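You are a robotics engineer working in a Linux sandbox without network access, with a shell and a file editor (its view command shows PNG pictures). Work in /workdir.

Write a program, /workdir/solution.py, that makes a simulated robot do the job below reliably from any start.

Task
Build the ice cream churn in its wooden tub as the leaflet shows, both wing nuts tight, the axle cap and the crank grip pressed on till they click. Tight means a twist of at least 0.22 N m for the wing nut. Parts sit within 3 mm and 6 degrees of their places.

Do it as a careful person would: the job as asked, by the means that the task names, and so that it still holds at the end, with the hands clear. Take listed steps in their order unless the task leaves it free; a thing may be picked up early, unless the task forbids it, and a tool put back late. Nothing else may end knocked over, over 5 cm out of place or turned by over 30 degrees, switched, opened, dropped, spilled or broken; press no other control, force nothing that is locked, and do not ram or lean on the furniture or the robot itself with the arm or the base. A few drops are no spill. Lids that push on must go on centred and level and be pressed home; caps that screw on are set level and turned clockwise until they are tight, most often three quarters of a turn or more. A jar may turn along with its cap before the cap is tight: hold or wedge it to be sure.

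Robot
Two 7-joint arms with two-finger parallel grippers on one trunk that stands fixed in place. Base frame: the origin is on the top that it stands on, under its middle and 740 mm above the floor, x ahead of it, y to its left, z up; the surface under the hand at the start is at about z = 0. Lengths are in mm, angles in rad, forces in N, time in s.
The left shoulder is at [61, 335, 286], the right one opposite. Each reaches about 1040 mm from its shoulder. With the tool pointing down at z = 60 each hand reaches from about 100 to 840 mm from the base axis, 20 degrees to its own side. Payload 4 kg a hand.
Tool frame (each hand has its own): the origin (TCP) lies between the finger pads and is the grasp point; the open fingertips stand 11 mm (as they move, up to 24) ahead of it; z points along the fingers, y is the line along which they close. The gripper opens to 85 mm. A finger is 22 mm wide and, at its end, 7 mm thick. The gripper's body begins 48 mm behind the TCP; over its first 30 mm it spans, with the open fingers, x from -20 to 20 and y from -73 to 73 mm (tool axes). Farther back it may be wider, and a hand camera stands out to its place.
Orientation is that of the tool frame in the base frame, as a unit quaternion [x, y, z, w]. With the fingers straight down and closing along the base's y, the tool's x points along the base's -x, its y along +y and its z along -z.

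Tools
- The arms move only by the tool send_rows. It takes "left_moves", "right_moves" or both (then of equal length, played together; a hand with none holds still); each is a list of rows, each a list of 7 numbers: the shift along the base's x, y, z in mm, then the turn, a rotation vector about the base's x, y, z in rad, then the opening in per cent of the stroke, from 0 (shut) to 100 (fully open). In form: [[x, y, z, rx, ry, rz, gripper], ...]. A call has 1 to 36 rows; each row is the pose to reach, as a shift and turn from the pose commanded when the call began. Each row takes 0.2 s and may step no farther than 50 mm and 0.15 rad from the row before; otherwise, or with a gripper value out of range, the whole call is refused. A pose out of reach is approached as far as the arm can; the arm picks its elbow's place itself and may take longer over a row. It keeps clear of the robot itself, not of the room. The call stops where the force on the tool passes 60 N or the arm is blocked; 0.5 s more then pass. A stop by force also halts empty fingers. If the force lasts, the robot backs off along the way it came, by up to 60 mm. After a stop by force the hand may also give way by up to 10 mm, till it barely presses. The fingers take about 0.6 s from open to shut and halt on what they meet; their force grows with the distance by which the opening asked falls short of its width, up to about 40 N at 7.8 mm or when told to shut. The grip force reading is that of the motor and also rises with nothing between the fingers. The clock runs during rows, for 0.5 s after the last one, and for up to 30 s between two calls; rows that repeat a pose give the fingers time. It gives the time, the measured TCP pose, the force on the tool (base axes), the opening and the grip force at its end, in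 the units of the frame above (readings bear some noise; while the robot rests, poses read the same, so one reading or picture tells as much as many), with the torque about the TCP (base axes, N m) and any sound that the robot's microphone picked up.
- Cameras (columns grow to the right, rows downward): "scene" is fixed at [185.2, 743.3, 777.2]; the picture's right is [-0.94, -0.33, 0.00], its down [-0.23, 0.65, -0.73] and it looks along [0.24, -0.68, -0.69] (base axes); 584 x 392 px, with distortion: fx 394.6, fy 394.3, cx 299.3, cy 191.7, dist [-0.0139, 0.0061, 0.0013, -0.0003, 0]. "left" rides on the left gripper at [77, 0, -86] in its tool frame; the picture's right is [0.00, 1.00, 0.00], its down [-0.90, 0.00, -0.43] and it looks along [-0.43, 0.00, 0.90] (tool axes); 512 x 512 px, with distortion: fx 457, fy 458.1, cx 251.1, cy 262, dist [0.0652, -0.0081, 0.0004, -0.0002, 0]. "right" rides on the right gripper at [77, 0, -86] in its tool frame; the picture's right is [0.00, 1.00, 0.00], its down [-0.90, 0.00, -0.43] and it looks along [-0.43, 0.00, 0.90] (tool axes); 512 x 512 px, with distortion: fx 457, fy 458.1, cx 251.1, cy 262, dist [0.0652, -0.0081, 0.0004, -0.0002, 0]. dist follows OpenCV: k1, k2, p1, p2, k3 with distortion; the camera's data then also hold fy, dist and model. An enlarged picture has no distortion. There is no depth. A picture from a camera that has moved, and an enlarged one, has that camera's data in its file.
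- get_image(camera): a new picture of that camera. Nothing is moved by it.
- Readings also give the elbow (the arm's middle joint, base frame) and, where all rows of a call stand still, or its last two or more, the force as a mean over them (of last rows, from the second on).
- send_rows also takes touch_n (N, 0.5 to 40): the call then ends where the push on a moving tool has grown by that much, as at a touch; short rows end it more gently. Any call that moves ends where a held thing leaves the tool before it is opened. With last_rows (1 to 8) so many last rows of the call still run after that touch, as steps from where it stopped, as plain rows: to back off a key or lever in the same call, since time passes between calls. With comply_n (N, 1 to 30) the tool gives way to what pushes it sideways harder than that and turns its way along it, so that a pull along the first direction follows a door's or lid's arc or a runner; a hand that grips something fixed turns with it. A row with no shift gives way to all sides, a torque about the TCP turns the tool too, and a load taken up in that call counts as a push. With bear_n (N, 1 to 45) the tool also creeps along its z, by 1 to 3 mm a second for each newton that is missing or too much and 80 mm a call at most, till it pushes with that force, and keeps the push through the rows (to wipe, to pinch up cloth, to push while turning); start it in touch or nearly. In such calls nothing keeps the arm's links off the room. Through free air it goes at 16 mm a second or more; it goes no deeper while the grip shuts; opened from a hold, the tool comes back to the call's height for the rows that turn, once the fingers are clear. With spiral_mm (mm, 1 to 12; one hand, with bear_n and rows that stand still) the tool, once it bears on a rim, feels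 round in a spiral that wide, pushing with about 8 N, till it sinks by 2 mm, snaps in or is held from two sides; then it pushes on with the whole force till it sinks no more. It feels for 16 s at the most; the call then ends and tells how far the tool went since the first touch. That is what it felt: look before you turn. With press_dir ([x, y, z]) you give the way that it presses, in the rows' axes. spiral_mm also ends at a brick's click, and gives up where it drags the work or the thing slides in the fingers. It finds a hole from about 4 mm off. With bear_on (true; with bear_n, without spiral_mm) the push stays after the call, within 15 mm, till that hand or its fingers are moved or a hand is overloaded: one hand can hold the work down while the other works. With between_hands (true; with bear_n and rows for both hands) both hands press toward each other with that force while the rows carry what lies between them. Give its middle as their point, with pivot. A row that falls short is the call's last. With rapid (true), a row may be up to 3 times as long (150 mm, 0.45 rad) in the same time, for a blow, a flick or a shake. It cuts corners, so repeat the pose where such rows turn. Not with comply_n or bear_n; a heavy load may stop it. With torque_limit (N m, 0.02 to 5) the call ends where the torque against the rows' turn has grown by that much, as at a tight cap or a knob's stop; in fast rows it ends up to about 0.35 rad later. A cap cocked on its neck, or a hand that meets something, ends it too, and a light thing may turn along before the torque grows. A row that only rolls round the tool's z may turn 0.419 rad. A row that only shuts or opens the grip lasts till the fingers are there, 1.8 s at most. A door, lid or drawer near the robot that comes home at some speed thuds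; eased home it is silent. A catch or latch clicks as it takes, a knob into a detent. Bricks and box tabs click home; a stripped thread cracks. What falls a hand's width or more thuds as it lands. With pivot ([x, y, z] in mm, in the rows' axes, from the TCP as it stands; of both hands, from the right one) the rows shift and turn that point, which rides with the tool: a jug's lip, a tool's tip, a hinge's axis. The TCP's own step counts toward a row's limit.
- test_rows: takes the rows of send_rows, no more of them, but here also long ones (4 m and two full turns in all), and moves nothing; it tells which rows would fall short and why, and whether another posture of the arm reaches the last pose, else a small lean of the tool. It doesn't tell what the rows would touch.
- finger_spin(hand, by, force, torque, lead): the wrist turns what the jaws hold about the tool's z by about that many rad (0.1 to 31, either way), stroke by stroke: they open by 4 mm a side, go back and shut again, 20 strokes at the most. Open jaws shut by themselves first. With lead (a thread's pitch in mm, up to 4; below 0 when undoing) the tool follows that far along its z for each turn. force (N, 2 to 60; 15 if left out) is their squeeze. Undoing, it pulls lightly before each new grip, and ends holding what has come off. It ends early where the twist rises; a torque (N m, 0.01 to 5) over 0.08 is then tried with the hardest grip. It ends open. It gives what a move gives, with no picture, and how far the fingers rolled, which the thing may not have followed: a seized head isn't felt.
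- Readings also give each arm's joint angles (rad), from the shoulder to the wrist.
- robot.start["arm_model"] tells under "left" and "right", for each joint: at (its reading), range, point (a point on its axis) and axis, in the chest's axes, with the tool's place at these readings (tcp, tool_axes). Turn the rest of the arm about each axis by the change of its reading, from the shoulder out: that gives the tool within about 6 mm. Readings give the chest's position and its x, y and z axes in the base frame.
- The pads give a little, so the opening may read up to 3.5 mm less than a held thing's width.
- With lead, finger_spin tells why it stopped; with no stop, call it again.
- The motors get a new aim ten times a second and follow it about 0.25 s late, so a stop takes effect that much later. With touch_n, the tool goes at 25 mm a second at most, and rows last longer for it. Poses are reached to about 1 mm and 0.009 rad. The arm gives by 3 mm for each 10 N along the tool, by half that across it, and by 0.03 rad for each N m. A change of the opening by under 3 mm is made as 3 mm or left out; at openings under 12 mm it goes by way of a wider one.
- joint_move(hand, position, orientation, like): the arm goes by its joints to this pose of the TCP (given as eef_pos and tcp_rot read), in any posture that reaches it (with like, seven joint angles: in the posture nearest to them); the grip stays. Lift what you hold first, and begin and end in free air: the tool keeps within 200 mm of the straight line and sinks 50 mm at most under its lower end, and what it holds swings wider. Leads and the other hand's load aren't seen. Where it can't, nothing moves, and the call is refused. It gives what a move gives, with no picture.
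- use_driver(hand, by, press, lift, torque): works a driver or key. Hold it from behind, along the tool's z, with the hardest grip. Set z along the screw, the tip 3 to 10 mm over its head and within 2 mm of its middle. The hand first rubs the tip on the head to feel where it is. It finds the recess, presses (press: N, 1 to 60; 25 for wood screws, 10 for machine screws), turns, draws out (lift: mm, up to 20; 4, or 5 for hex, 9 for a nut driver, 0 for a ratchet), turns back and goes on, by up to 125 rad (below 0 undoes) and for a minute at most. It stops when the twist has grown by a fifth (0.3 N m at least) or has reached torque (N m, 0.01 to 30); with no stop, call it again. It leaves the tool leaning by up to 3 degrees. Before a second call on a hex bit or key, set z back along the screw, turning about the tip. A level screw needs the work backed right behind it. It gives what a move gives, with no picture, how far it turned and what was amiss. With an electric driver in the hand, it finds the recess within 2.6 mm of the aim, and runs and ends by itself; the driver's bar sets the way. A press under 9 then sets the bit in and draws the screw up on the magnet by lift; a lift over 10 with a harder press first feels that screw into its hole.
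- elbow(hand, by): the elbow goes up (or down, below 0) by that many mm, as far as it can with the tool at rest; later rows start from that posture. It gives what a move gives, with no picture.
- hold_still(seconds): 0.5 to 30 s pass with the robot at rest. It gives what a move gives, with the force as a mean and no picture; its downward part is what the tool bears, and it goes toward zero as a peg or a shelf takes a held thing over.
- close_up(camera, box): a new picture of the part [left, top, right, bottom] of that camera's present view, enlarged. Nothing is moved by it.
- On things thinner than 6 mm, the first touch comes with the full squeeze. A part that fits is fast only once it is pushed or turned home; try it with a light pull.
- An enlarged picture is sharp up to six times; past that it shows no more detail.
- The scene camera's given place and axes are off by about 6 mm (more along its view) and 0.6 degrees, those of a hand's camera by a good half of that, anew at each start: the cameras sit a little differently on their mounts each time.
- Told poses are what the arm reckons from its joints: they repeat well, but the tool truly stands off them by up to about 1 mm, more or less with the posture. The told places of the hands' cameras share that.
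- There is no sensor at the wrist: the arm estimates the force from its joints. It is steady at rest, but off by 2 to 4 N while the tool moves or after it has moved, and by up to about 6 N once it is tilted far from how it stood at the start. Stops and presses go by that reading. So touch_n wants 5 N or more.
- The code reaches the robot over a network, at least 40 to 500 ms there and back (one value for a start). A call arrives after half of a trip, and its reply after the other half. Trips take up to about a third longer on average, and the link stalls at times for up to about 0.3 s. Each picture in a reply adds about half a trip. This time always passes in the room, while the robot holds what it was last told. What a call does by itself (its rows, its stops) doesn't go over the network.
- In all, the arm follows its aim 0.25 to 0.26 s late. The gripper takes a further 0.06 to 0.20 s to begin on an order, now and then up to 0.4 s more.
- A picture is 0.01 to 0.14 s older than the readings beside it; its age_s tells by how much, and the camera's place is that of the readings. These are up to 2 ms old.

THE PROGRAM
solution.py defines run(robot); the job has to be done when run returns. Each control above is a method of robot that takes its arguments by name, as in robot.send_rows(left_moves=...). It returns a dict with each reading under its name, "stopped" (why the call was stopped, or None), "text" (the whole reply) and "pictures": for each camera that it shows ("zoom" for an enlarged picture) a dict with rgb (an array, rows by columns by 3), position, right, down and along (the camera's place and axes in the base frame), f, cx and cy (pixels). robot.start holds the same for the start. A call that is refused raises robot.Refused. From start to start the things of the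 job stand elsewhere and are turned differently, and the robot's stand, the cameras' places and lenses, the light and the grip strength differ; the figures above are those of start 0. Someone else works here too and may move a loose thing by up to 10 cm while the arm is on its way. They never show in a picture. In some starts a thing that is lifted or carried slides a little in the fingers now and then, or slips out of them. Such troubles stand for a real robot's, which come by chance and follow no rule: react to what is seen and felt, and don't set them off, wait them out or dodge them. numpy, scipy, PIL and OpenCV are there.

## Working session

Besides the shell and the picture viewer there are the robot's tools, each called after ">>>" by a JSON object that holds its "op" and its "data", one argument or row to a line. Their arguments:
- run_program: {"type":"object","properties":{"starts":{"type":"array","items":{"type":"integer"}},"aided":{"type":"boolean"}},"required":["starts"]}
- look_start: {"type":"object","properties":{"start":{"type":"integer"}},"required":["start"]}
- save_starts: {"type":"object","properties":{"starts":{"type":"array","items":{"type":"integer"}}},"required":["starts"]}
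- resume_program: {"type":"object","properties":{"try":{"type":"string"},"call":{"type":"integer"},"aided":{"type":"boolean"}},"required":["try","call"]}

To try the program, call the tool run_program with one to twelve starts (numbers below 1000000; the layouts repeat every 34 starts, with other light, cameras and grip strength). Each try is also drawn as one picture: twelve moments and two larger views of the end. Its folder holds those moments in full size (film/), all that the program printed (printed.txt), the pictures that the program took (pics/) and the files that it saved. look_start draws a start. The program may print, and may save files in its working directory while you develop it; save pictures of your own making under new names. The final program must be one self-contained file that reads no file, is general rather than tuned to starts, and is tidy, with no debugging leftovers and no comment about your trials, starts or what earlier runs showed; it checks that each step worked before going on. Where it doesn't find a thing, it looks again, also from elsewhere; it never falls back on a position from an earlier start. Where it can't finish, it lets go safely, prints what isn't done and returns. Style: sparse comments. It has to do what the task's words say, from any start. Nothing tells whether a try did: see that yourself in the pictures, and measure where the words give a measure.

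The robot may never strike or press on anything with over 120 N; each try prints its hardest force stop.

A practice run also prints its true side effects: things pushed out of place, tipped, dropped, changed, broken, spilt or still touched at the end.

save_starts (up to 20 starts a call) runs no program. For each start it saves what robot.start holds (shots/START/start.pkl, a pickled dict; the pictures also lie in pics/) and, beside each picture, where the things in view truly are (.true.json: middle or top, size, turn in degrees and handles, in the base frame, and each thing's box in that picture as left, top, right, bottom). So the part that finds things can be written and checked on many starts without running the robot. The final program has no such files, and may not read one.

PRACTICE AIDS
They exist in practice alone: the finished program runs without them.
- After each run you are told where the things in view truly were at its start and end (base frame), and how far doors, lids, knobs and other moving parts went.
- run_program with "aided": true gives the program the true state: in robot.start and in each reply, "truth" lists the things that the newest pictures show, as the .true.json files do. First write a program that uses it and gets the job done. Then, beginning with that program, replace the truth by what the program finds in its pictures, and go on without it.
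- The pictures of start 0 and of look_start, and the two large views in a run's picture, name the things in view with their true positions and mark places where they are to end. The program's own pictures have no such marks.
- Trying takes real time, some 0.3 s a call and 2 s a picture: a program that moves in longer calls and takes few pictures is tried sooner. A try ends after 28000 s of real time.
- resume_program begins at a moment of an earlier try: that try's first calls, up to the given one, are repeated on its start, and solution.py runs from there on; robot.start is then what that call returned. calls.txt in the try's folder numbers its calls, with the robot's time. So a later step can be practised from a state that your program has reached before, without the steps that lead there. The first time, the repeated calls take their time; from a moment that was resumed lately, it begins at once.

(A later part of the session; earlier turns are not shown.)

>>> {"op": "run_program", "data": {
  "starts": [102,105,108,111,114,117,120,123,126,129,132,135]
}}

```text
start 102: the program ran to its end; ended at 1398 s after 795 calls; force stops 0; side effects: none; picture: runs/047_start102/film.png
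truly, at the start (base frame, mm): freezer block middle [344.0, 179.0, 66.0], turned -44.0 degrees; freezer block middle [521.0, 70.0, 66.0], turned 139.0 degrees; cream can middle [574.0, 232.0, 64.0], turned 108.0 degrees; churn paddle middle [353.0, -324.0, 86.0], turned 41.0 degrees; clear churn cover middle [497.0, 381.0, 11.0], turned -126.0 degrees; churn bridge middle [397.0, -189.0, 26.0], turned -164.0 degrees; brass bush middle [310.0, 238.0, 9.0], turned 68.0 degrees; small gear middle [160.0, 89.0, 5.0], turned -150.0 degrees; large gear middle [124.0, -125.0, 11.0], turned 83.0 degrees; crank arm middle [670.0, -255.0, 15.0], turned -89.0 degrees; wing nut middle [412.0, 230.0, 9.0], turned -136.0 degrees; wing nut middle [551.0, -16.0, 9.0], turned 139.0 degrees; axle cap middle [165.0, -213.0, 8.0], turned -150.0 degrees; wooden crank grip middle [259.0, -310.0, 12.0], turned -33.0 degrees; churn tub middle [345.0, 0.0, 90.0], turned -90.0 degrees; leaflet middle [749.0, 36.0, 133.0], turned -90.0 degrees
truly, at the end (base frame, mm): freezer block middle [278.0, 0.0, 78.0], turned -90.0 degrees; freezer block middle [412.0, 0.0, 78.0], turned 90.0 degrees; cream can middle [345.0, -1.0, 76.0], turned 64.0 degrees; churn paddle middle [346.0, 0.0, 102.0], turned 89.0 degrees; clear churn cover middle [346.0, 0.0, 145.0], turned 129.0 degrees; churn bridge middle [345.0, -1.0, 185.0], turned -90.0 degrees; brass bush middle [346.0, 0.0, 169.0], turned 67.0 degrees; small gear middle [345.0, 0.0, 183.0], turned 89.0 degrees; large gear middle [345.0, -49.0, 189.0], turned -89.0 degrees; crank arm middle [344.0, -77.0, 206.0], turned -91.0 degrees; wing nut middle [345.0, -112.0, 179.0], turned -156.0 degrees; wing nut middle [344.0, 112.0, 179.0],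 turned -142.0 degrees; axle cap middle [345.0, -49.0, 209.0], turned 165.0 degrees; wooden crank grip middle [344.0, -112.0, 219.0], turned -146.0 degrees
Trouble: the wing nut is not where it was.
Trouble: the crank grip needs another grasp.
The churn is built.

start 105: the program ran to its end; ended at 1686 s after 886 calls; force stops 0; side effects: none; picture: runs/047_start105/film.png
truly, at the start (base frame, mm): freezer block middle [315.0, 423.0, 66.0], turned 112.0 degrees; freezer block middle [505.0, 266.0, 66.0], turned -130.0 degrees; cream can middle [312.0, 213.0, 64.0], turned 9.0 degrees; churn paddle middle [186.0, -354.0, 86.0], turned -88.0 degrees; clear churn cover middle [522.0, 91.0, 11.0], turned 65.0 degrees; churn bridge middle [534.0, -291.0, 26.0], turned -90.0 degrees; brass bush middle [305.0, 347.0, 9.0], turned 82.0 degrees; small gear middle [389.0, 403.0, 5.0], turned -5.0 degrees; large gear middle [322.0, -195.0, 11.0], turned -64.0 degrees; crank arm middle [376.0, -307.0, 15.0], turned -68.0 degrees; wing nut middle [419.0, 209.0, 9.0], turned -134.0 degrees; wing nut middle [349.0, -422.0, 9.0], turned -163.0 degrees; axle cap middle [266.0, -338.0, 8.0], turned 119.0 degrees; wooden crank grip middle [153.0, 46.0, 12.0], turned -61.0 degrees; churn tub middle [345.0, 0.0, 90.0], turned -90.0 degrees; leaflet middle [710.0, 31.0, 133.0], turned -89.0 degrees
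truly, at the end (base frame, mm): freezer block middle [280.0, 0.0, 78.0], turned 90.0 degrees; freezer block middle [412.0, 1.0, 78.0], turned -90.0 degrees; cream can middle [346.0, 1.0, 76.0], turned -39.0 degrees; churn paddle middle [347.0, 1.0, 102.0], turned 90.0 degrees; clear churn cover middle [346.0, 2.0, 145.0], turned 37.0 degrees; churn bridge middle [345.0, 1.0, 185.0], turned -90.0 degrees; brass bush middle [346.0, 1.0, 169.0], turned 22.0 degrees; small gear middle [346.0, 1.0, 183.0], turned -95.0 degrees; large gear middle [345.0, -48.0, 189.0], turned 91.0 degrees; crank arm middle [344.0, -75.0, 206.0], turned -91.0 degrees; wing nut middle [345.0, -112.0, 179.0], turned -66.0 degrees; wing nut middle [345.0, 112.0, 179.0], turned -44.0 degrees; axle cap middle [345.0, -47.0, 209.0], turned 89.0 degrees; wooden crank grip middle [344.0, -111.0, 219.0], turned 171.0 degrees
Trouble: the bridge is not where it was.
Trouble: the wing nut left the fingers.
Trouble: the small gear left the fingers.
The churn is built.

start 108: the program ran to its end; ended at 1368 s after 820 calls; force stops 0; side effects: none; picture: runs/047_start108/film.png
truly, at the start (base frame, mm): freezer block middle [105.0, 149.0, 66.0], turned -179.0 degrees; freezer block middle [161.0, 219.0, 66.0], turned 80.0 degrees; cream can middle [214.0, -44.0, 64.0], turned -56.0 degrees; churn paddle middle [511.0, -97.0, 86.0], turned 5.0 degrees; churn bridge middle [672.0, -337.0, 26.0], turned -68.0 degrees; brass bush middle [319.0, 107.0, 9.0], turned -148.0 degrees; large gear middle [574.0, -475.0, 11.0], turned -14.0 degrees; crank arm middle [328.0, -477.0, 15.0], turned -140.0 degrees; wing nut middle [493.0, -308.0, 9.0], turned -48.0 degrees;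 axle cap middle [315.0, -585.0, 8.0], turned 90.0 degrees; wooden crank grip middle [491.0, -400.0, 12.0], turned -31.0 degrees; churn tub middle [350.0, -216.0, 90.0], turned -45.0 degrees; leaflet middle [548.0, 123.0, 133.0], turned -43.0 degrees
truly, at the end (base frame, mm): freezer block middle [398.0, -169.0, 78.0], turned 135.0 degrees; freezer block middle [305.0, -263.0, 78.0], turned 135.0 degrees; cream can middle [351.0, -216.0, 76.0], turned -131.0 degrees; churn paddle middle [351.0, -216.0, 102.0], turned -47.0 degrees; clear churn cover middle [351.0, -215.0, 145.0], turned -68.0 degrees; churn bridge middle [351.0, -215.0, 185.0], turned -45.0 degrees; brass bush middle [351.0, -215.0, 169.0], turned -157.0 degrees; small gear middle [351.0, -216.0, 183.0], turned 135.0 degrees; large gear middle [386.0, -250.0, 189.0], turned -134.0 degrees; crank arm middle [405.0, -269.0, 207.0], turned -45.0 degrees; wing nut middle [430.0, -295.0, 179.0], turned 87.0 degrees; wing nut middle [271.0, -137.0, 179.0], turned 123.0 degrees; axle cap middle [386.0, -250.0, 209.0], turned 180.0 degrees; wooden crank grip middle [430.0, -294.0, 219.0], turned 9.0 degrees
Trouble: the bush is not where it was.
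The churn is built.

start 111: the program ran to its end; ended at 1797 s after 620 calls; force stops 0; side effects: none; picture: runs/047_start111/film.png
truly, at the start (base frame, mm): freezer block middle [326.0, 130.0, 66.0], turned 58.0 degrees; freezer block middle [413.0, 260.0, 66.0], turned -86.0 degrees; cream can middle [434.0, 106.0, 64.0], turned -127.0 degrees; churn paddle middle [153.0, -107.0, 86.0], turned -49.0 degrees; clear churn cover middle [661.0, 193.0, 11.0], turned -114.0 degrees; churn bridge middle [424.0, -490.0, 26.0], turned 82.0 degrees; brass bush middle [544.0, -54.0, 9.0], turned -143.0 degrees; small gear middle [224.0, 264.0, 5.0], turned -143.0 degrees; large gear middle [331.0, -320.0, 11.0], turned -6.0 degrees; crank arm middle [493.0, -177.0, 15.0], turned -104.0 degrees; wing nut middle [512.0, 247.0, 9.0], turned -143.0 degrees; wing nut middle [352.0, -444.0, 9.0], turned 21.0 degrees; axle cap middle [279.0, 73.0, 8.0], turned 147.0 degrees; wooden crank grip middle [182.0, -376.0, 12.0], turned 36.0 degrees; churn tub middle [345.0, -100.0, 90.0], turned -90.0 degrees; leaflet middle [712.0, -135.0, 133.0], turned -89.0 degrees
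truly, at the end (base frame, mm): freezer block middle [411.0, -100.0, 78.0], turned 90.0 degrees; freezer block middle [280.0, -100.0, 78.0], turned -90.0 degrees; cream can middle [345.0, -101.0, 76.0], turned -127.0 degrees; churn paddle middle [344.0, -101.0, 102.0], turned -30.0 degrees; clear churn cover middle [345.0, -101.0, 145.0], turned -143.0 degrees; churn bridge middle [500.0, -351.0, 12.0], turned 127.0 degrees; brass bush middle [544.0, -54.0, 9.0], turned -143.0 degrees; small gear middle [224.0, 264.0, 5.0], turned -143.0 degrees; large gear middle [331.0, -320.0, 11.0], turned -6.0 degrees; crank arm middle [493.0, -177.0, 15.0], turned -104.0 degrees; wing nut middle [512.0, 247.0, 9.0], turned -143.0 degrees; wing nut middle [352.0, -444.0, 9.0], turned 21.0 degrees; axle cap middle [279.0, 73.0, 8.0], turned 147.0 degrees; wooden crank grip middle [182.0, -376.0, 12.0], turned 36.0 degrees
Trouble: the bridge left the fingers.
Trouble: the bridge is not where it was.
Trouble: the bridge is not where it was.
Trouble: the bridge is not where it was.
Trouble: not found: bridge.
Trouble: not found: bridge.
Trouble: not found: bridge.
Trouble: the bridge could not be built in.
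Not done: the bridge, the wing nut, the wing nut, the bush, the small gear, the large gear, the crank, the crank grip, the axle cap, turning the crank outward.

start 114: the program ran to its end; ended at 1442 s after 867 calls; force stops 0; side effects: none; picture: runs/047_start114/film.png
truly, at the start (base frame, mm): freezer block middle [182.0, 297.0, 66.0], turned -102.0 degrees; freezer block middle [447.0, 187.0, 66.0], turned 108.0 degrees; cream can middle [27.0, 161.0, 64.0], turned -3.0 degrees; churn paddle middle [361.0, -290.0, 86.0], turned -88.0 degrees; clear churn cover middle [285.0, 523.0, 11.0], turned 71.0 degrees; churn bridge middle [260.0, -185.0, 26.0], turned -3.0 degrees; brass bush middle [349.0, 306.0, 9.0], turned 123.0 degrees; small gear middle [481.0, 441.0, 5.0], turned 74.0 degrees; large gear middle [170.0, -337.0, 11.0], turned 12.0 degrees; crank arm middle [463.0, 65.0, 15.0], turned -69.0 degrees; wing nut middle [381.0, 215.0, 9.0], turned 162.0 degrees; axle cap middle [435.0, -17.0, 8.0], turned 159.0 degrees; leaflet middle [628.0, 76.0, 133.0], turned -90.0 degrees; churn tub middle [245.0, 100.0, 90.0], turned -90.0 degrees
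truly, at the end (base frame, mm): freezer block middle [179.0, 101.0, 78.0], turned -90.0 degrees; freezer block middle [311.0, 101.0, 78.0], turned 90.0 degrees; cream can middle [244.0, 100.0, 76.0], turned -32.0 degrees; churn paddle middle [245.0, 100.0, 102.0], turned -88.0 degrees; clear churn cover middle [245.0, 101.0, 145.0], turned -22.0 degrees; churn bridge middle [244.0, 101.0, 185.0], turned -90.0 degrees; brass bush middle [245.0, 101.0, 169.0], turned 157.0 degrees; small gear middle [244.0, 101.0, 183.0], turned -1.0 degrees; large gear middle [244.0, 52.0, 189.0], turned -180.0 degrees; crank arm middle [244.0, 25.0, 206.0], turned -91.0 degrees; wing nut middle [245.0, -11.0, 179.0], turned -159.0 degrees; wing nut middle [244.0, 213.0, 179.0], turned -131.0 degrees; axle cap middle [244.0, 52.0, 209.0], turned 174.0 degrees; wooden crank grip middle [243.0, -11.0, 219.0], turned -130.0 degrees
Trouble: the fingers missed the wing nut.
The churn is built.

start 117: the program ran to its end; ended at 1343 s after 793 calls; force stops 0; side effects: none; picture: runs/047_start117/film.png
truly, at the start (base frame, mm): freezer block middle [334.0, 161.0, 66.0], turned -116.0 degrees; freezer block middle [348.0, 64.0, 66.0], turned -32.0 degrees; cream can middle [277.0, 266.0, 64.0], turned 159.0 degrees; churn paddle middle [359.0, -20.0, 86.0], turned -97.0 degrees; clear churn cover middle [439.0, 505.0, 11.0], turned 179.0 degrees; churn bridge middle [338.0, -227.0, 26.0], turned -102.0 degrees; brass bush middle [385.0, 227.0, 9.0], turned -135.0 degrees; small gear middle [326.0, 452.0, 5.0], turned 151.0 degrees; large gear middle [143.0, -166.0, 11.0], turned 40.0 degrees; crank arm middle [453.0, -189.0, 15.0], turned 129.0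 degrees; wing nut middle [58.0, 201.0, 9.0], turned 90.0 degrees; wooden crank grip middle [207.0, -310.0, 12.0], turned 150.0 degrees; leaflet middle [561.0, 151.0, 133.0], turned -89.0 degrees; churn tub middle [195.0, 50.0, 90.0], turned -90.0 degrees
truly, at the end (base frame, mm): freezer block middle [261.0, 50.0, 78.0], turned -90.0 degrees; freezer block middle [130.0, 50.0, 78.0], turned -90.0 degrees; cream can middle [195.0, 50.0, 76.0], turned -66.0 degrees; churn paddle middle [195.0, 49.0, 102.0], turned -89.0 degrees; clear churn cover middle [195.0, 50.0, 145.0], turned 120.0 degrees; churn bridge middle [195.0, 50.0, 185.0], turned -90.0 degrees; brass bush middle [195.0, 50.0, 169.0], turned -133.0 degrees; small gear middle [195.0, 50.0, 183.0], turned 0.0 degrees; large gear middle [195.0, 1.0, 189.0], turned -89.0 degrees; crank arm middle [193.0, -27.0, 206.0], turned -92.0 degrees; wing nut middle [195.0, 162.0, 179.0], turned -27.0 degrees; wing nut middle [195.0, -62.0, 179.0], turned -174.0 degrees; axle cap middle [194.0, 1.0, 209.0], turned -35.0 degrees; wooden crank grip middle [192.0, -62.0, 219.0], turned -108.0 degrees
The churn is built.

start 120: the program ran to its end; ended at 1827 s after 906 calls; force stops 0; side effects: none; picture: runs/047_start120/film.png
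truly, at the start (base frame, mm): freezer block middle [343.0, 186.0, 66.0], turned 106.0 degrees; freezer block middle [509.0, 243.0, 66.0], turned 24.0 degrees; cream can middle [326.0, 86.0, 64.0], turned 83.0 degrees; churn paddle middle [767.0, -67.0, 86.0], turned -151.0 degrees; clear churn cover middle [175.0, -53.0, 11.0], turned -59.0 degrees; churn bridge middle [919.0, 96.0, 26.0], turned 166.0 degrees; brass bush middle [278.0, -148.0, 9.0], turned -163.0 degrees; small gear middle [165.0, 321.0, 5.0], turned 41.0 degrees; large gear middle [954.0, -108.0, 11.0], turned 12.0 degrees; crank arm middle [711.0, 110.0, 15.0], turned 88.0 degrees; wing nut middle [477.0, -139.0, 9.0], turned 54.0 degrees; wing nut middle [738.0, -231.0, 9.0], turned 152.0 degrees; axle cap middle [661.0, 188.0, 8.0], turned 129.0 degrees; wooden crank grip middle [576.0, -223.0, 12.0], turned -29.0 degrees; churn tub middle [550.0, -5.0, 90.0], turned 0.0 degrees; leaflet middle [570.0, 397.0, 133.0], turned 3.0 degrees
truly, at the end (base frame, mm): freezer block middle [549.0, -70.0, 78.0], turned -180.0 degrees; freezer block middle [550.0, 62.0, 78.0], turned 0.0 degrees; cream can middle [549.0, -5.0, 76.0], turned 143.0 degrees; churn paddle middle [549.0, -5.0, 102.0], turned 179.0 degrees; clear churn cover middle [548.0, -4.0, 145.0], turned -60.0 degrees; churn bridge middle [549.0, -5.0, 185.0], turned 0.0 degrees; brass bush middle [548.0, -4.0, 169.0], turned -113.0 degrees; small gear middle [548.0, -5.0, 183.0], turned -2.0 degrees; large gear middle [598.0, -5.0, 189.0], turned 91.0 degrees; crank arm middle [625.0, -6.0, 206.0], turned -1.0 degrees; wing nut middle [437.0, -5.0, 179.0], turned 120.0 degrees; wing nut middle [661.0, -5.0, 179.0], turned -72.0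 degrees; axle cap middle [598.0, -5.0, 209.0], turned 84.0 degrees; wooden crank grip middle [661.0, -6.0, 219.0], turned 127.0 degrees
Trouble: the paddle needs another grasp.
Trouble: the bridge left the fingers.
Trouble: the large gear needs another grasp.
The churn is built.

start 123: the program ran to its end; ended at 1377 s after 806 calls; force stops 0; side effects: none; picture: runs/047_start123/film.png
truly, at the start (base frame, mm): freezer block middle [202.0, 126.0, 66.0], turned 176.0 degrees; freezer block middle [396.0, -135.0, 66.0], turned 125.0 degrees; cream can middle [317.0, 181.0, 64.0], turned -134.0 degrees; churn paddle middle [470.0, -243.0, 86.0], turned 3.0 degrees; clear churn cover middle [514.0, 187.0, 11.0], turned 156.0 degrees; churn bridge middle [339.0, -413.0, 26.0], turned 76.0 degrees; brass bush middle [388.0, 350.0, 9.0], turned 133.0 degrees; small gear middle [491.0, 337.0, 5.0], turned 56.0 degrees; crank arm middle [206.0, -372.0, 15.0], turned -73.0 degrees; wing nut middle [385.0, 70.0, 9.0], turned -113.0 degrees; wing nut middle [91.0, -128.0, 9.0], turned 108.0 degrees; axle cap middle [452.0, -130.0, 8.0], turned -89.0 degrees; wooden crank grip middle [434.0, -442.0, 12.0], turned -162.0 degrees; leaflet middle [647.0, -107.0, 133.0], turned -91.0 degrees; churn tub middle [245.0, -100.0, 90.0], turned -90.0 degrees
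truly, at the end (base frame, mm): freezer block middle [311.0, -99.0, 78.0], turned 89.0 degrees; freezer block middle [178.0, -97.0, 78.0], turned 89.0 degrees; cream can middle [245.0, -98.0, 76.0], turned -171.0 degrees; churn paddle middle [246.0, -98.0, 102.0], turned -94.0 degrees; clear churn cover middle [246.0, -98.0, 145.0], turned 81.0 degrees; churn bridge middle [245.0, -98.0, 185.0], turned -91.0 degrees; small gear middle [246.0, -98.0, 183.0], turned -93.0 degrees; large gear middle [245.0, -147.0, 189.0], turned -89.0 degrees; crank arm middle [244.0, -175.0, 206.0], turned -91.0 degrees; wing nut middle [243.0, -210.0, 179.0], turned -67.0 degrees; wing nut middle [247.0, 14.0, 179.0], turned -161.0 degrees; axle cap middle [245.0, -147.0, 209.0], turned -105.0 degrees; wooden crank grip middle [243.0, -210.0, 219.0], turned -153.0 degrees
The churn is built.

start 126: the program ran to its end; ended at 2006 s after 1003 calls; force stops 0; side effects: none; picture: runs/047_start126/film.png
truly, at the start (base frame, mm): freezer block middle [210.0, 186.0, 66.0], turned 40.0 degrees; freezer block middle [367.0, 245.0, 66.0], turned -131.0 degrees; cream can middle [406.0, -254.0, 64.0], turned -177.0 degrees; churn paddle middle [626.0, -212.0, 86.0], turned 156.0 degrees; clear churn cover middle [266.0, 72.0, 11.0], turned -102.0 degrees; churn bridge middle [682.0, 172.0, 26.0], turned 167.0 degrees; brass bush middle [200.0, -143.0, 9.0], turned -129.0 degrees; small gear middle [457.0, 207.0, 5.0], turned 126.0 degrees; large gear middle [809.0, -270.0, 11.0], turned -127.0 degrees; crank arm middle [829.0, -62.0, 15.0], turned -148.0 degrees; wing nut middle [325.0, -121.0, 9.0], turned -171.0 degrees; wing nut middle [846.0,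 178.0, 9.0], turned -173.0 degrees; axle cap middle [543.0, -133.0, 8.0], turned 115.0 degrees; wooden crank grip middle [718.0, -145.0, 12.0], turned 175.0 degrees; churn tub middle [550.0, -5.0, 90.0], turned 0.0 degrees; leaflet middle [476.0, 397.0, 133.0], turned 3.0 degrees
truly, at the end (base frame, mm): freezer block middle [550.0, -70.0, 78.0], turned 0.0 degrees; freezer block middle [550.0, 60.0, 78.0], turned -180.0 degrees; cream can middle [551.0, -5.0, 76.0], turned 153.0 degrees; churn paddle middle [551.0, -4.0, 102.0], turned 179.0 degrees; clear churn cover middle [550.0, -4.0, 145.0], turned -120.0 degrees; churn bridge middle [551.0, -5.0, 185.0], turned 0.0 degrees; brass bush middle [550.0, -4.0, 169.0], turned -113.0 degrees; small gear middle [550.0, -5.0, 183.0], turned -2.0 degrees; large gear middle [599.0, -5.0, 189.0], turned 92.0 degrees; crank arm middle [627.0, -5.0, 206.0], turned 0.0 degrees; wing nut middle [662.0, -5.0, 179.0], turned 109.0 degrees; wing nut middle [438.0, -5.0, 179.0], turned -67.0 degrees; axle cap middle [599.0, -5.0, 209.0], turned -21.0 degrees; wooden crank grip middle [663.0, -5.0, 219.0], turned 125.0 degrees
Trouble: the wing nut is not where it was.
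Trouble: the crank is not where it was.
Trouble: the crank grip is not where it was.
Trouble: the fingers missed the crank grip.
The churn is built.

start 129: the program ran to its end; ended at 1459 s after 849 calls; force stops 0; side effects: none; picture: runs/047_start129/film.png
truly, at the start (base frame, mm): freezer block middle [529.0, 281.0, 66.0], turned 67.0 degrees; freezer block middle [558.0, 462.0, 66.0], turned 56.0 degrees; cream can middle [353.0, 298.0, 64.0], turned -101.0 degrees; churn paddle middle [330.0, -152.0, 86.0], turned 137.0 degrees; clear churn cover middle [352.0, 518.0, 11.0], turned 132.0 degrees; churn bridge middle [639.0, -197.0, 26.0], turned 46.0 degrees; brass bush middle [544.0, 204.0, 9.0], turned -158.0 degrees; small gear middle [195.0, 340.0, 5.0], turned 114.0 degrees; large gear middle [508.0, 39.0, 11.0], turned 46.0 degrees; crank arm middle [474.0, -264.0, 15.0], turned 170.0 degrees; wing nut middle [462.0, 321.0, 9.0], turned -1.0 degrees; wing nut middle [312.0, -271.0, 9.0], turned -84.0 degrees; axle cap middle [128.0, 9.0, 8.0], turned -45.0 degrees; wooden crank grip middle [154.0, 66.0, 12.0], turned -83.0 degrees; churn tub middle [345.0, 100.0, 90.0], turned -90.0 degrees
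truly, at the end (base frame, mm): freezer block middle [411.0, 101.0, 78.0], turned 90.0 degrees; freezer block middle [279.0, 100.0, 78.0], turned 91.0 degrees; cream can middle [345.0, 100.0, 76.0], turned -142.0 degrees; churn paddle middle [345.0, 100.0, 102.0], turned 89.0 degrees; clear churn cover middle [346.0, 101.0, 145.0], turned -1.0 degrees; churn bridge middle [345.0, 100.0, 185.0], turned -90.0 degrees; brass bush middle [346.0, 101.0, 169.0], turned -157.0 degrees; small gear middle [345.0, 100.0, 183.0], turned -3.0 degrees; large gear middle [345.0, 51.0, 189.0], turned -87.0 degrees; crank arm middle [346.0, 24.0, 206.0], turned -89.0 degrees; wing nut middle [345.0, -12.0, 179.0], turned 28.0 degrees; wing nut middle [344.0, 212.0, 179.0], turned 50.0 degrees; axle cap middle [345.0, 52.0, 209.0], turned -13.0 degrees; wooden crank grip middle [346.0, -12.0, 219.0], turned 101.0 degrees
Trouble: the wing nut left the fingers.
Trouble: the wing nut left the fingers.
Trouble: the crank left the fingers.
The churn is built.

start 132: the program ran to its end; ended at 1926 s after 919 calls; force stops 0; side effects: none; picture: runs/047_start132/film.png
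truly, at the start (base frame, mm): freezer block middle [537.0, 195.0, 66.0], turned -87.0 degrees; freezer block middle [540.0, 87.0, 66.0], turned -7.0 degrees; cream can middle [544.0, 336.0, 64.0], turned -174.0 degrees; clear churn cover middle [464.0, 470.0, 11.0], turned 86.0 degrees; churn bridge middle [519.0, -182.0, 26.0], turned -84.0 degrees; brass bush middle [490.0, 213.0, 9.0], turned -25.0 degrees; small gear middle [174.0, 273.0, 5.0], turned 8.0 degrees; large gear middle [539.0, 15.0, 11.0], turned 166.0 degrees; crank arm middle [312.0, -171.0, 15.0], turned -101.0 degrees; wing nut middle [207.0, -16.0, 9.0], turned 111.0 degrees; wing nut middle [442.0, -67.0, 9.0], turned 173.0 degrees; axle cap middle [601.0, -230.0, 8.0], turned 160.0 degrees; wooden crank grip middle [380.0, -278.0, 12.0], turned 0.0 degrees; churn tub middle [345.0, 100.0, 90.0], turned -90.0 degrees; leaflet middle [743.0, 87.0, 133.0], turned -87.0 degrees
truly, at the end (base frame, mm): freezer block middle [411.0, 99.0, 78.0], turned -90.0 degrees; freezer block middle [279.0, 100.0, 78.0], turned -90.0 degrees; cream can middle [344.0, 99.0, 76.0], turned -161.0 degrees; churn paddle middle [344.0, 98.0, 102.0], turned -31.0 degrees; clear churn cover middle [344.0, 98.0, 145.0], turned 68.0 degrees; churn bridge middle [345.0, 100.0, 186.0], turned -90.0 degrees; brass bush middle [490.0, 213.0, 9.0], turned -25.0 degrees; small gear middle [174.0, 273.0, 5.0], turned 8.0 degrees; large gear middle [539.0, 15.0, 11.0], turned 166.0 degrees; crank arm middle [312.0, -171.0, 15.0], turned -101.0 degrees; wing nut middle [345.0, -12.0, 179.0], turned -153.0 degrees; wing nut middle [469.0, -25.0, 8.0], turned 167.0 degrees; axle cap middle [601.0, -230.0, 8.0], turned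 160.0 degrees; wooden crank grip middle [380.0, -285.0, 12.0], turned -78.0 degrees
Trouble: the wing nut left the fingers.
Trouble: the fingers missed the wing nut.
Trouble: the wing nut can't be taken from where it is.
Trouble: the wing nut needs another grasp.
Trouble: the fingers missed the wing nut.
Trouble: the wing nut is not where it was.
Trouble: the wing nut needs another grasp.
Trouble: the wing nut can't be taken from where it is.
Trouble: not found: wing nut.
Trouble: the wing nut could not be built in.
Not done: the wing nut, the bush, the small gear, the large gear, the crank, the crank grip, the axle cap, turning the crank outward.

start 135: the program ran to its end; ended at 1580 s after 843 calls; force stops 0; side effects: none; picture: runs/047_start135/film.png
truly, at the start (base frame, mm): freezer block middle [720.0, 59.0, 66.0], turned 69.0 degrees; freezer block middle [810.0, -102.0, 66.0], turned 62.0 degrees; cream can middle [665.0, -156.0, 64.0], turned 85.0 degrees; churn paddle middle [423.0, 307.0, 86.0], turned -125.0 degrees; clear churn cover middle [942.0, -125.0, 11.0], turned 42.0 degrees; churn bridge middle [248.0, -264.0, 26.0], turned -168.0 degrees; brass bush middle [573.0, -188.0, 9.0], turned 66.0 degrees; small gear middle [731.0, 222.0, 5.0], turned -105.0 degrees; large gear middle [500.0, -175.0, 11.0], turned 78.0 degrees; crank arm middle [348.0, -145.0, 15.0], turned 134.0 degrees; wing nut middle [798.0, 64.0, 9.0], turned 161.0 degrees; wing nut middle [262.0, -22.0, 9.0], turned -6.0 degrees; axle cap middle [413.0, 180.0, 8.0], turned 173.0 degrees; wooden crank grip middle [344.0, -38.0, 12.0], turned -26.0 degrees; churn tub middle [550.0, 5.0, 90.0], turned -180.0 degrees; leaflet middle [646.0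, -364.0, 133.0], turned -179.0 degrees
truly, at the end (base frame, mm): freezer block middle [550.0, -62.0, 78.0], turned 0.0 degrees; freezer block middle [550.0, 72.0, 78.0], turned -180.0 degrees; cream can middle [550.0, 5.0, 76.0], turned 85.0 degrees; churn paddle middle [551.0, 4.0, 102.0], turned 177.0 degrees; clear churn cover middle [551.0, 4.0, 145.0], turned 10.0 degrees; churn bridge middle [551.0, 5.0, 185.0], turned 180.0 degrees; small gear middle [551.0, 4.0, 183.0], turned 177.0 degrees; large gear middle [502.0, 5.0, 189.0], turned -89.0 degrees; crank arm middle [474.0, 6.0, 206.0], turned 180.0 degrees; wing nut middle [662.0, 5.0, 179.0], turned 49.0 degrees; wing nut middle [438.0, 5.0, 179.0], turned 31.0 degrees; axle cap middle [502.0, 5.0, 209.0], turned 143.0 degrees; wooden crank grip middle [439.0, 6.0, 219.0], turned 174.0 degrees
The churn is built.
```

View /workdir/runs/047_start111/film.png

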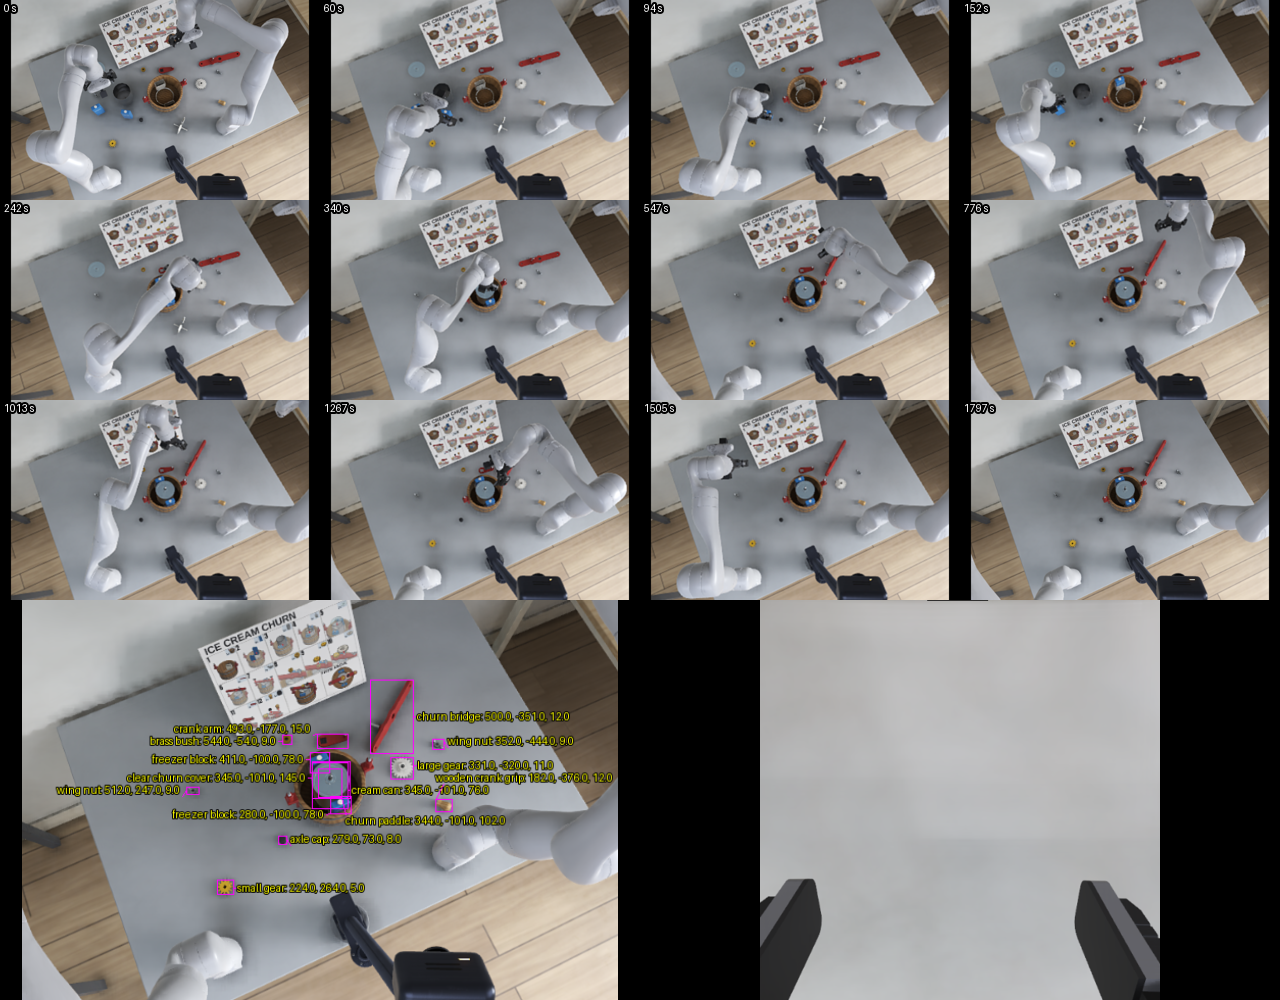

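```bash
cd /workdir; ls runs/047_start111 runs/047_start111/film; ls runs/047_start111/pics | wc -l; sed -n 215,330p runs/047_start111/calls.txt | cut -c1-140; cat dev/m.py
```

```text
runs/047_start111:
calls.txt
film
film.png
pics
printed.txt
solution.py

runs/047_start111/film:
00_0s.png
01_60s.png
02_94s.png
03_152s.png
04_242s.png
05_340s.png
06_547s.png
07_776s.png
08_1013s.png
09_1267s.png
10_1505s.png
11_1797s.png
546
215 352.9 s send_rows
216 353.2 s get_image
217 356.5 s joint_move
218 356.7 s get_image
219 359.2 s joint_move
220 359.4 s get_image
221 362.2 s joint_move
222 364.1 s joint_move
223 366.5 s joint_move
224 369.0 s joint_move
225 369.3 s get_image
226 375.3 s joint_move
227 375.6 s get_image
228 381.5 s joint_move
229 381.8 s get_image
230 384.0 s send_rows
231 387.1 s joint_move
232 387.4 s close_up
233 389.1 s send_rows
234 389.4 s close_up
235 392.0 s send_rows
236 393.3 s send_rows
237 395.2 s send_rows
238 395.5 s close_up
239 399.1 s joint_move
240 402.1 s joint_move
241 403.2 s send_rows
242 404.6 s send_rows
243 406.6 s send_rows
244 409.8 s joint_move
245 411.4 s send_rows
246 411.6 s get_image
247 412.9 s close_up
248 418.4 s joint_move
249 418.7 s close_up
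250 421.7 s joint_move
251 422.0 s close_up
252 424.6 s joint_move
253 424.8 s close_up
254 456.5 s send_rows
255 460.2 s joint_move
256 460.5 s close_up
257 461.9 s send_rows
258 463.2 s send_rows
259 464.8 s send_rows
260 466.0 s joint_move
261 467.3 s joint_move
262 468.7 s joint_move
263 470.6 s joint_move
264 473.5 s joint_move
265 474.9 s send_rows
266 475.1 s get_image
267 476.6 s close_up
268 482.1 s joint_move
269 482.3 s close_up
270 485.4 s joint_move
271 485.6 s close_up
272 488.2 s joint_move
273 488.4 s close_up
274 519.8 s send_rows
275 523.1 s joint_move
276 523.3 s close_up
277 524.8 s send_rows
278 526.1 s send_rows
279 528.1 s send_rows
280 532.4 s joint_move
281 533.8 s send_rows
282 534.0 s get_image
283 535.5 s close_up
284 540.9 s joint_move
285 541.1 s close_up
286 544.3 s joint_move
287 544.5 s close_up
288 547.1 s joint_move
289 547.4 s close_up
290 579.5 s send_rows
291 582.9 s joint_move
292 583.1 s close_up
293 584.5 s send_rows
294 586.0 s send_rows
295 587.9 s send_rows
296 591.8 s joint_move
297 593.4 s send_rows
298 593.6 s get_image
299 595.1 s close_up
300 605.3 s joint_move
301 605.5 s get_image
302 606.9 s close_up
303 612.6 s joint_move
304 614.9 s joint_move
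305 618.6 s joint_move
306 621.4 s joint_move
307 621.7 s get_image
308 625.0 s joint_move
309 625.2 s get_image
310 627.7 s joint_move
311 627.9 s get_image
312 632.3 s joint_move
313 632.5 s close_up
314 636.7 s joint_move
315 636.9 s close_up
316 639.4 s joint_move
317 639.7 s close_up
318 673.0 s joint_move
319 673.2 s get_image
320 675.4 s joint_move
321 675.7 s get_image
322 679.4 s joint_move
323 679.7 s get_image
324 680.8 s close_up
325 685.6 s joint_move
326 685.9 s get_image
327 687.2 s close_up
328 693.6 s joint_move
329 693.8 s close_up
330 698.1 s joint_move
import sys,glob,cv2; sys.path.insert(0,'dev')
from u import mont
t=sys.argv[1]; n=int(sys.argv[2]); size=int(sys.argv[3]); ims=[]
for a in sys.argv[4:]:
    f=(glob.glob(f'runs/{t}/dbg{int(a[1:]):03d}_*.jpg') if a[0]=='d' else glob.glob(f'runs/{t}/pics/{int(a):03d}_*.png'))[0]
    im=cv2.resize(cv2.imread(f),(size,size),interpolation=cv2.INTER_AREA); cv2.putText(im,a,(3,14),0,0.5,(255,255,0),1); ims.append(im[...,::-1])
mont(ims,n,'/tmp/m.png')
```

```bash
cd /workdir; ls runs/047_start111/pics | grep png | sed -n 62,95p | tr '\n' ' '; cat runs/047_start111/pics/256*.json 2>/dev/null | head -40; sed -n 1,200p dev/d_fm.py; sed -n 120,200p dev/d_log.py; cat dev/d_aid.py dev/resume.py
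```

```text
114_left.png 117_zoom.png 119_zoom.png 124_zoom.png 129_zoom.png 130_left.png 132_zoom.png 140_zoom.png 144_left.png 147_left.png 149_left.png 152_zoom.png 154_zoom.png 159_zoom.png 164_zoom.png 165_left.png 167_zoom.png 174_zoom.png 178_left.png 181_left.png 183_left.png 186_zoom.png 188_zoom.png 193_zoom.png 197_zoom.png 198_left.png 200_zoom.png 202_zoom.png 211_zoom.png 215_left.png 218_left.png 220_left.png 223_zoom.png 225_zoom.png exec(open('/workdir/dev/d_state.py').read())
KINDS={k.name.replace(' ',''):k for k in TRUTH_NAMES.values()}
def unpack(p): return View(dict(rgb=cv2.imdecode(p['png'],1),f=p['f'],cx=p['centre'][0],cy=p['centre'][1]),p['T'],[(FINGER,T) for T in p['fingers']])
def fm(f):
    r=pickle.load(open(f,'rb')); r['kind']=k=KINDS[r['name']]; r['f']=f[5:-4]
    for n in('others','loose'): r[n]=[(KINDS[a].shape,T) for a,T in r.get(n,[])]
    return r
def terr(r,T):
    k=r['kind']; c=[(np.array(t['centre'])-apply(T,k.shape.box.mean(0)),t) for t in (r['truth2'] or [])+(r['truth'] or []) if TRUTH_NAMES.get(t['name']) is k]
    return min(c,key=lambda x:norm(x[0])) if c else (np.full(3,999.),dict(tilt=-1))
class Proxy:
    def __init__(s,robot,start=None,n=0): s.r=robot; s.start=start or robot.start; s.n=n; s.Refused=robot.Refused
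    def __getattr__(s,name):
        f=getattr(s.r,name)
        def g(**a):
            s.n+=1; r=f(**a)
            if name in('get_image','close_up') and r.get('truth') is not None: LOG['last']=r['truth']
            return r
        return g
def plain(v):
    return {k:plain(x) for k,x in v.items()} if isinstance(v,dict) else v
def save(job,tag):
    rig=job.rig; st=plain({k:v for k,v in rig.robot.start.items() if k!='text'})
    for p in st['pictures'].values(): p['rgb']=np.zeros(p['rgb'].shape[:2]+(0,),np.uint8)
    pickle.dump(dict(kinds=1,n=rig.robot.n,start=st,rig={k:getattr(rig,k) for k in('mount','opening','folded','wall','aimed','hand')},things=[{k:v for k,v in vars(t).items() if k not in('kind','shape')} for t in rig.things],calibrated=job.scout.calibrated,ground=job.planner.ground.points),open(f'state_{tag}.pkl','wb'))
def restore(job,S):
    ds=S['things']
    if 'kinds' not in S: ds=ds[:-2]+ds[:-3:-1]
    for t,d in zip(job.rig.things,ds):
        vars(t).update(d)
        for s in STEPS:
            if s.kind is t.kind and t.seat is not None and np.allclose(t.seat,s.seat): t.seat=s.seat
def begin(robot):
    if 'STATE' in globals():
        import base64; S=pickle.loads(base64.b64decode(STATE))
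        job=Job(Proxy(robot,S['start'],S['n'])); job.rig.note(robot.start); vars(job.rig).update(S['rig']); job.scout.calibrated=S['calibrated']; job.planner.ground=Delaunay(S['ground'])
        restore(job,S)
        LOG['job']=job; return job,FIRST
    LOG['job']=Job(Proxy(robot)); return LOG['job'],None
_build=Job.build
def build(self,step):
    k=[s is step for s in STEPS].index(True); k=k if k>LOG.get('k',-1) else LOG['k']+1; LOG['k']=k
    save(self,k); log('==',k,step.kind.name); _build(self,step)
Job.build=build
_cf=Job.crank_forward
def crank_forward(self): save(self,14); log('== 14 crank'); _cf(self)
Job.crank_forward=crank_forward
def run(robot):
    job,first=begin(robot); left=list(STEPS[(first or 0):globals().get('LAST',14)])
    try:
        if first is None: job.prepare()
        else:
            for p in job.scout.parts: p.fast=p.seat is not None
            job.scout.memory=job.scout.overview()
        job.complete(left)
        print('done'); log('== 20 done')
    except Trouble as t: report(t); print('gave up',job.left_to_do()[:2])
    except Exception: print(traceback.format_exc()[-900:]); log(traceback.format_exc())
    job.stand_back(); log('cpu',time.process_time())

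import pickle, time
np.set_printoptions(precision=2,suppress=True,linewidth=200)
TRUTH_NAMES={'freezer block':BLOCK,'cream can':CAN,'churn paddle':PADDLE,'clear churn cover':COVER,'churn bridge':BRIDGE,'brass bush':BUSH,'small gear':SMALL_GEAR,'large gear':LARGE_GEAR,'crank arm':CRANK,'wing nut':NUT,'axle cap':CAP,'wooden crank grip':GRIP,'churn tub':TUB,'leaflet':LEAFLET}
def truth_pose(t):
    k=TRUTH_NAMES[t['name']]; R=turn(Z*np.radians(t['yaw']))
    if k is GRIP and t['tilt']>45: R=R@turn(-Y*np.radians(t['tilt']))
    mid=k.shape.box.mean(0)
    if k is LEAFLET: mid=np.array([0,0,133])
    T=pose(t['centre'])@R@pose(-mid)
    if abs(t['foot_top_z'][0])<1 and t['tilt']<5: T[2,3]=0
    return k,T
def show(T): return np.r_[T[:3,3],np.degrees(rotvec(T))]
import sys,pickle,base64,subprocess
t,tag=sys.argv[1:3]; raw=open(f'runs/{t}/state_{tag}.pkl','rb').read()
open('/tmp/state.py','w').write(f'\nSTATE={base64.b64encode(raw)!r}\nFIRST={int(tag)}\n')
subprocess.run(['dev/build.sh','dev/d_aid.py','dev/d_log.py','/tmp/state.py',*sys.argv[3:]]); print('resume',t,'call',pickle.loads(raw)['n'])
```

```bash
cd /workdir; ls runs/047_start111/pics | grep png | awk -F_ '$1>=228 && $1<=335' | tr '\n' ' '; ls runs/047_start111/pics | tail -4; ls runs/047_start111/pics | grep -c json
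```

```text
230_zoom.png 234_zoom.png 235_left.png 236_zoom.png 237_zoom.png 239_zoom.png 248_zoom.png 252_left.png 254_left.png 257_left.png 262_right.png 264_right.png 267_right.png 270_zoom.png 272_zoom.png 276_zoom.png 285_right.png 286_zoom.png 288_zoom.png 290_zoom.png 293_zoom.png 297_zoom.png 307_right.png 308_zoom.png 311_zoom.png 313_zoom.png 315_zoom.png 319_zoom.png 325_right.png 326_zoom.png 328_zoom.png 330_zoom.png 332_zoom.png 675_zoom.json
675_zoom.png
677_zoom.json
677_zoom.png
273
```

```bash
cd /workdir; python3 dev/m.py 047_start111 4 380 276 285 286 288 290 293 297 319; cat runs/047_start111/pics/297_zoom.json
```

```text
{"position": [605.7, -218.4, 154.0], "right": [0.5971, -0.8007, -0.0492], "down": [-0.2868, -0.2704, 0.9191], "along": [-0.7491, -0.5347, -0.391], "f": 465.6, "cx": 251.1, "cy": 261.1, "age_s": 0.045}
```

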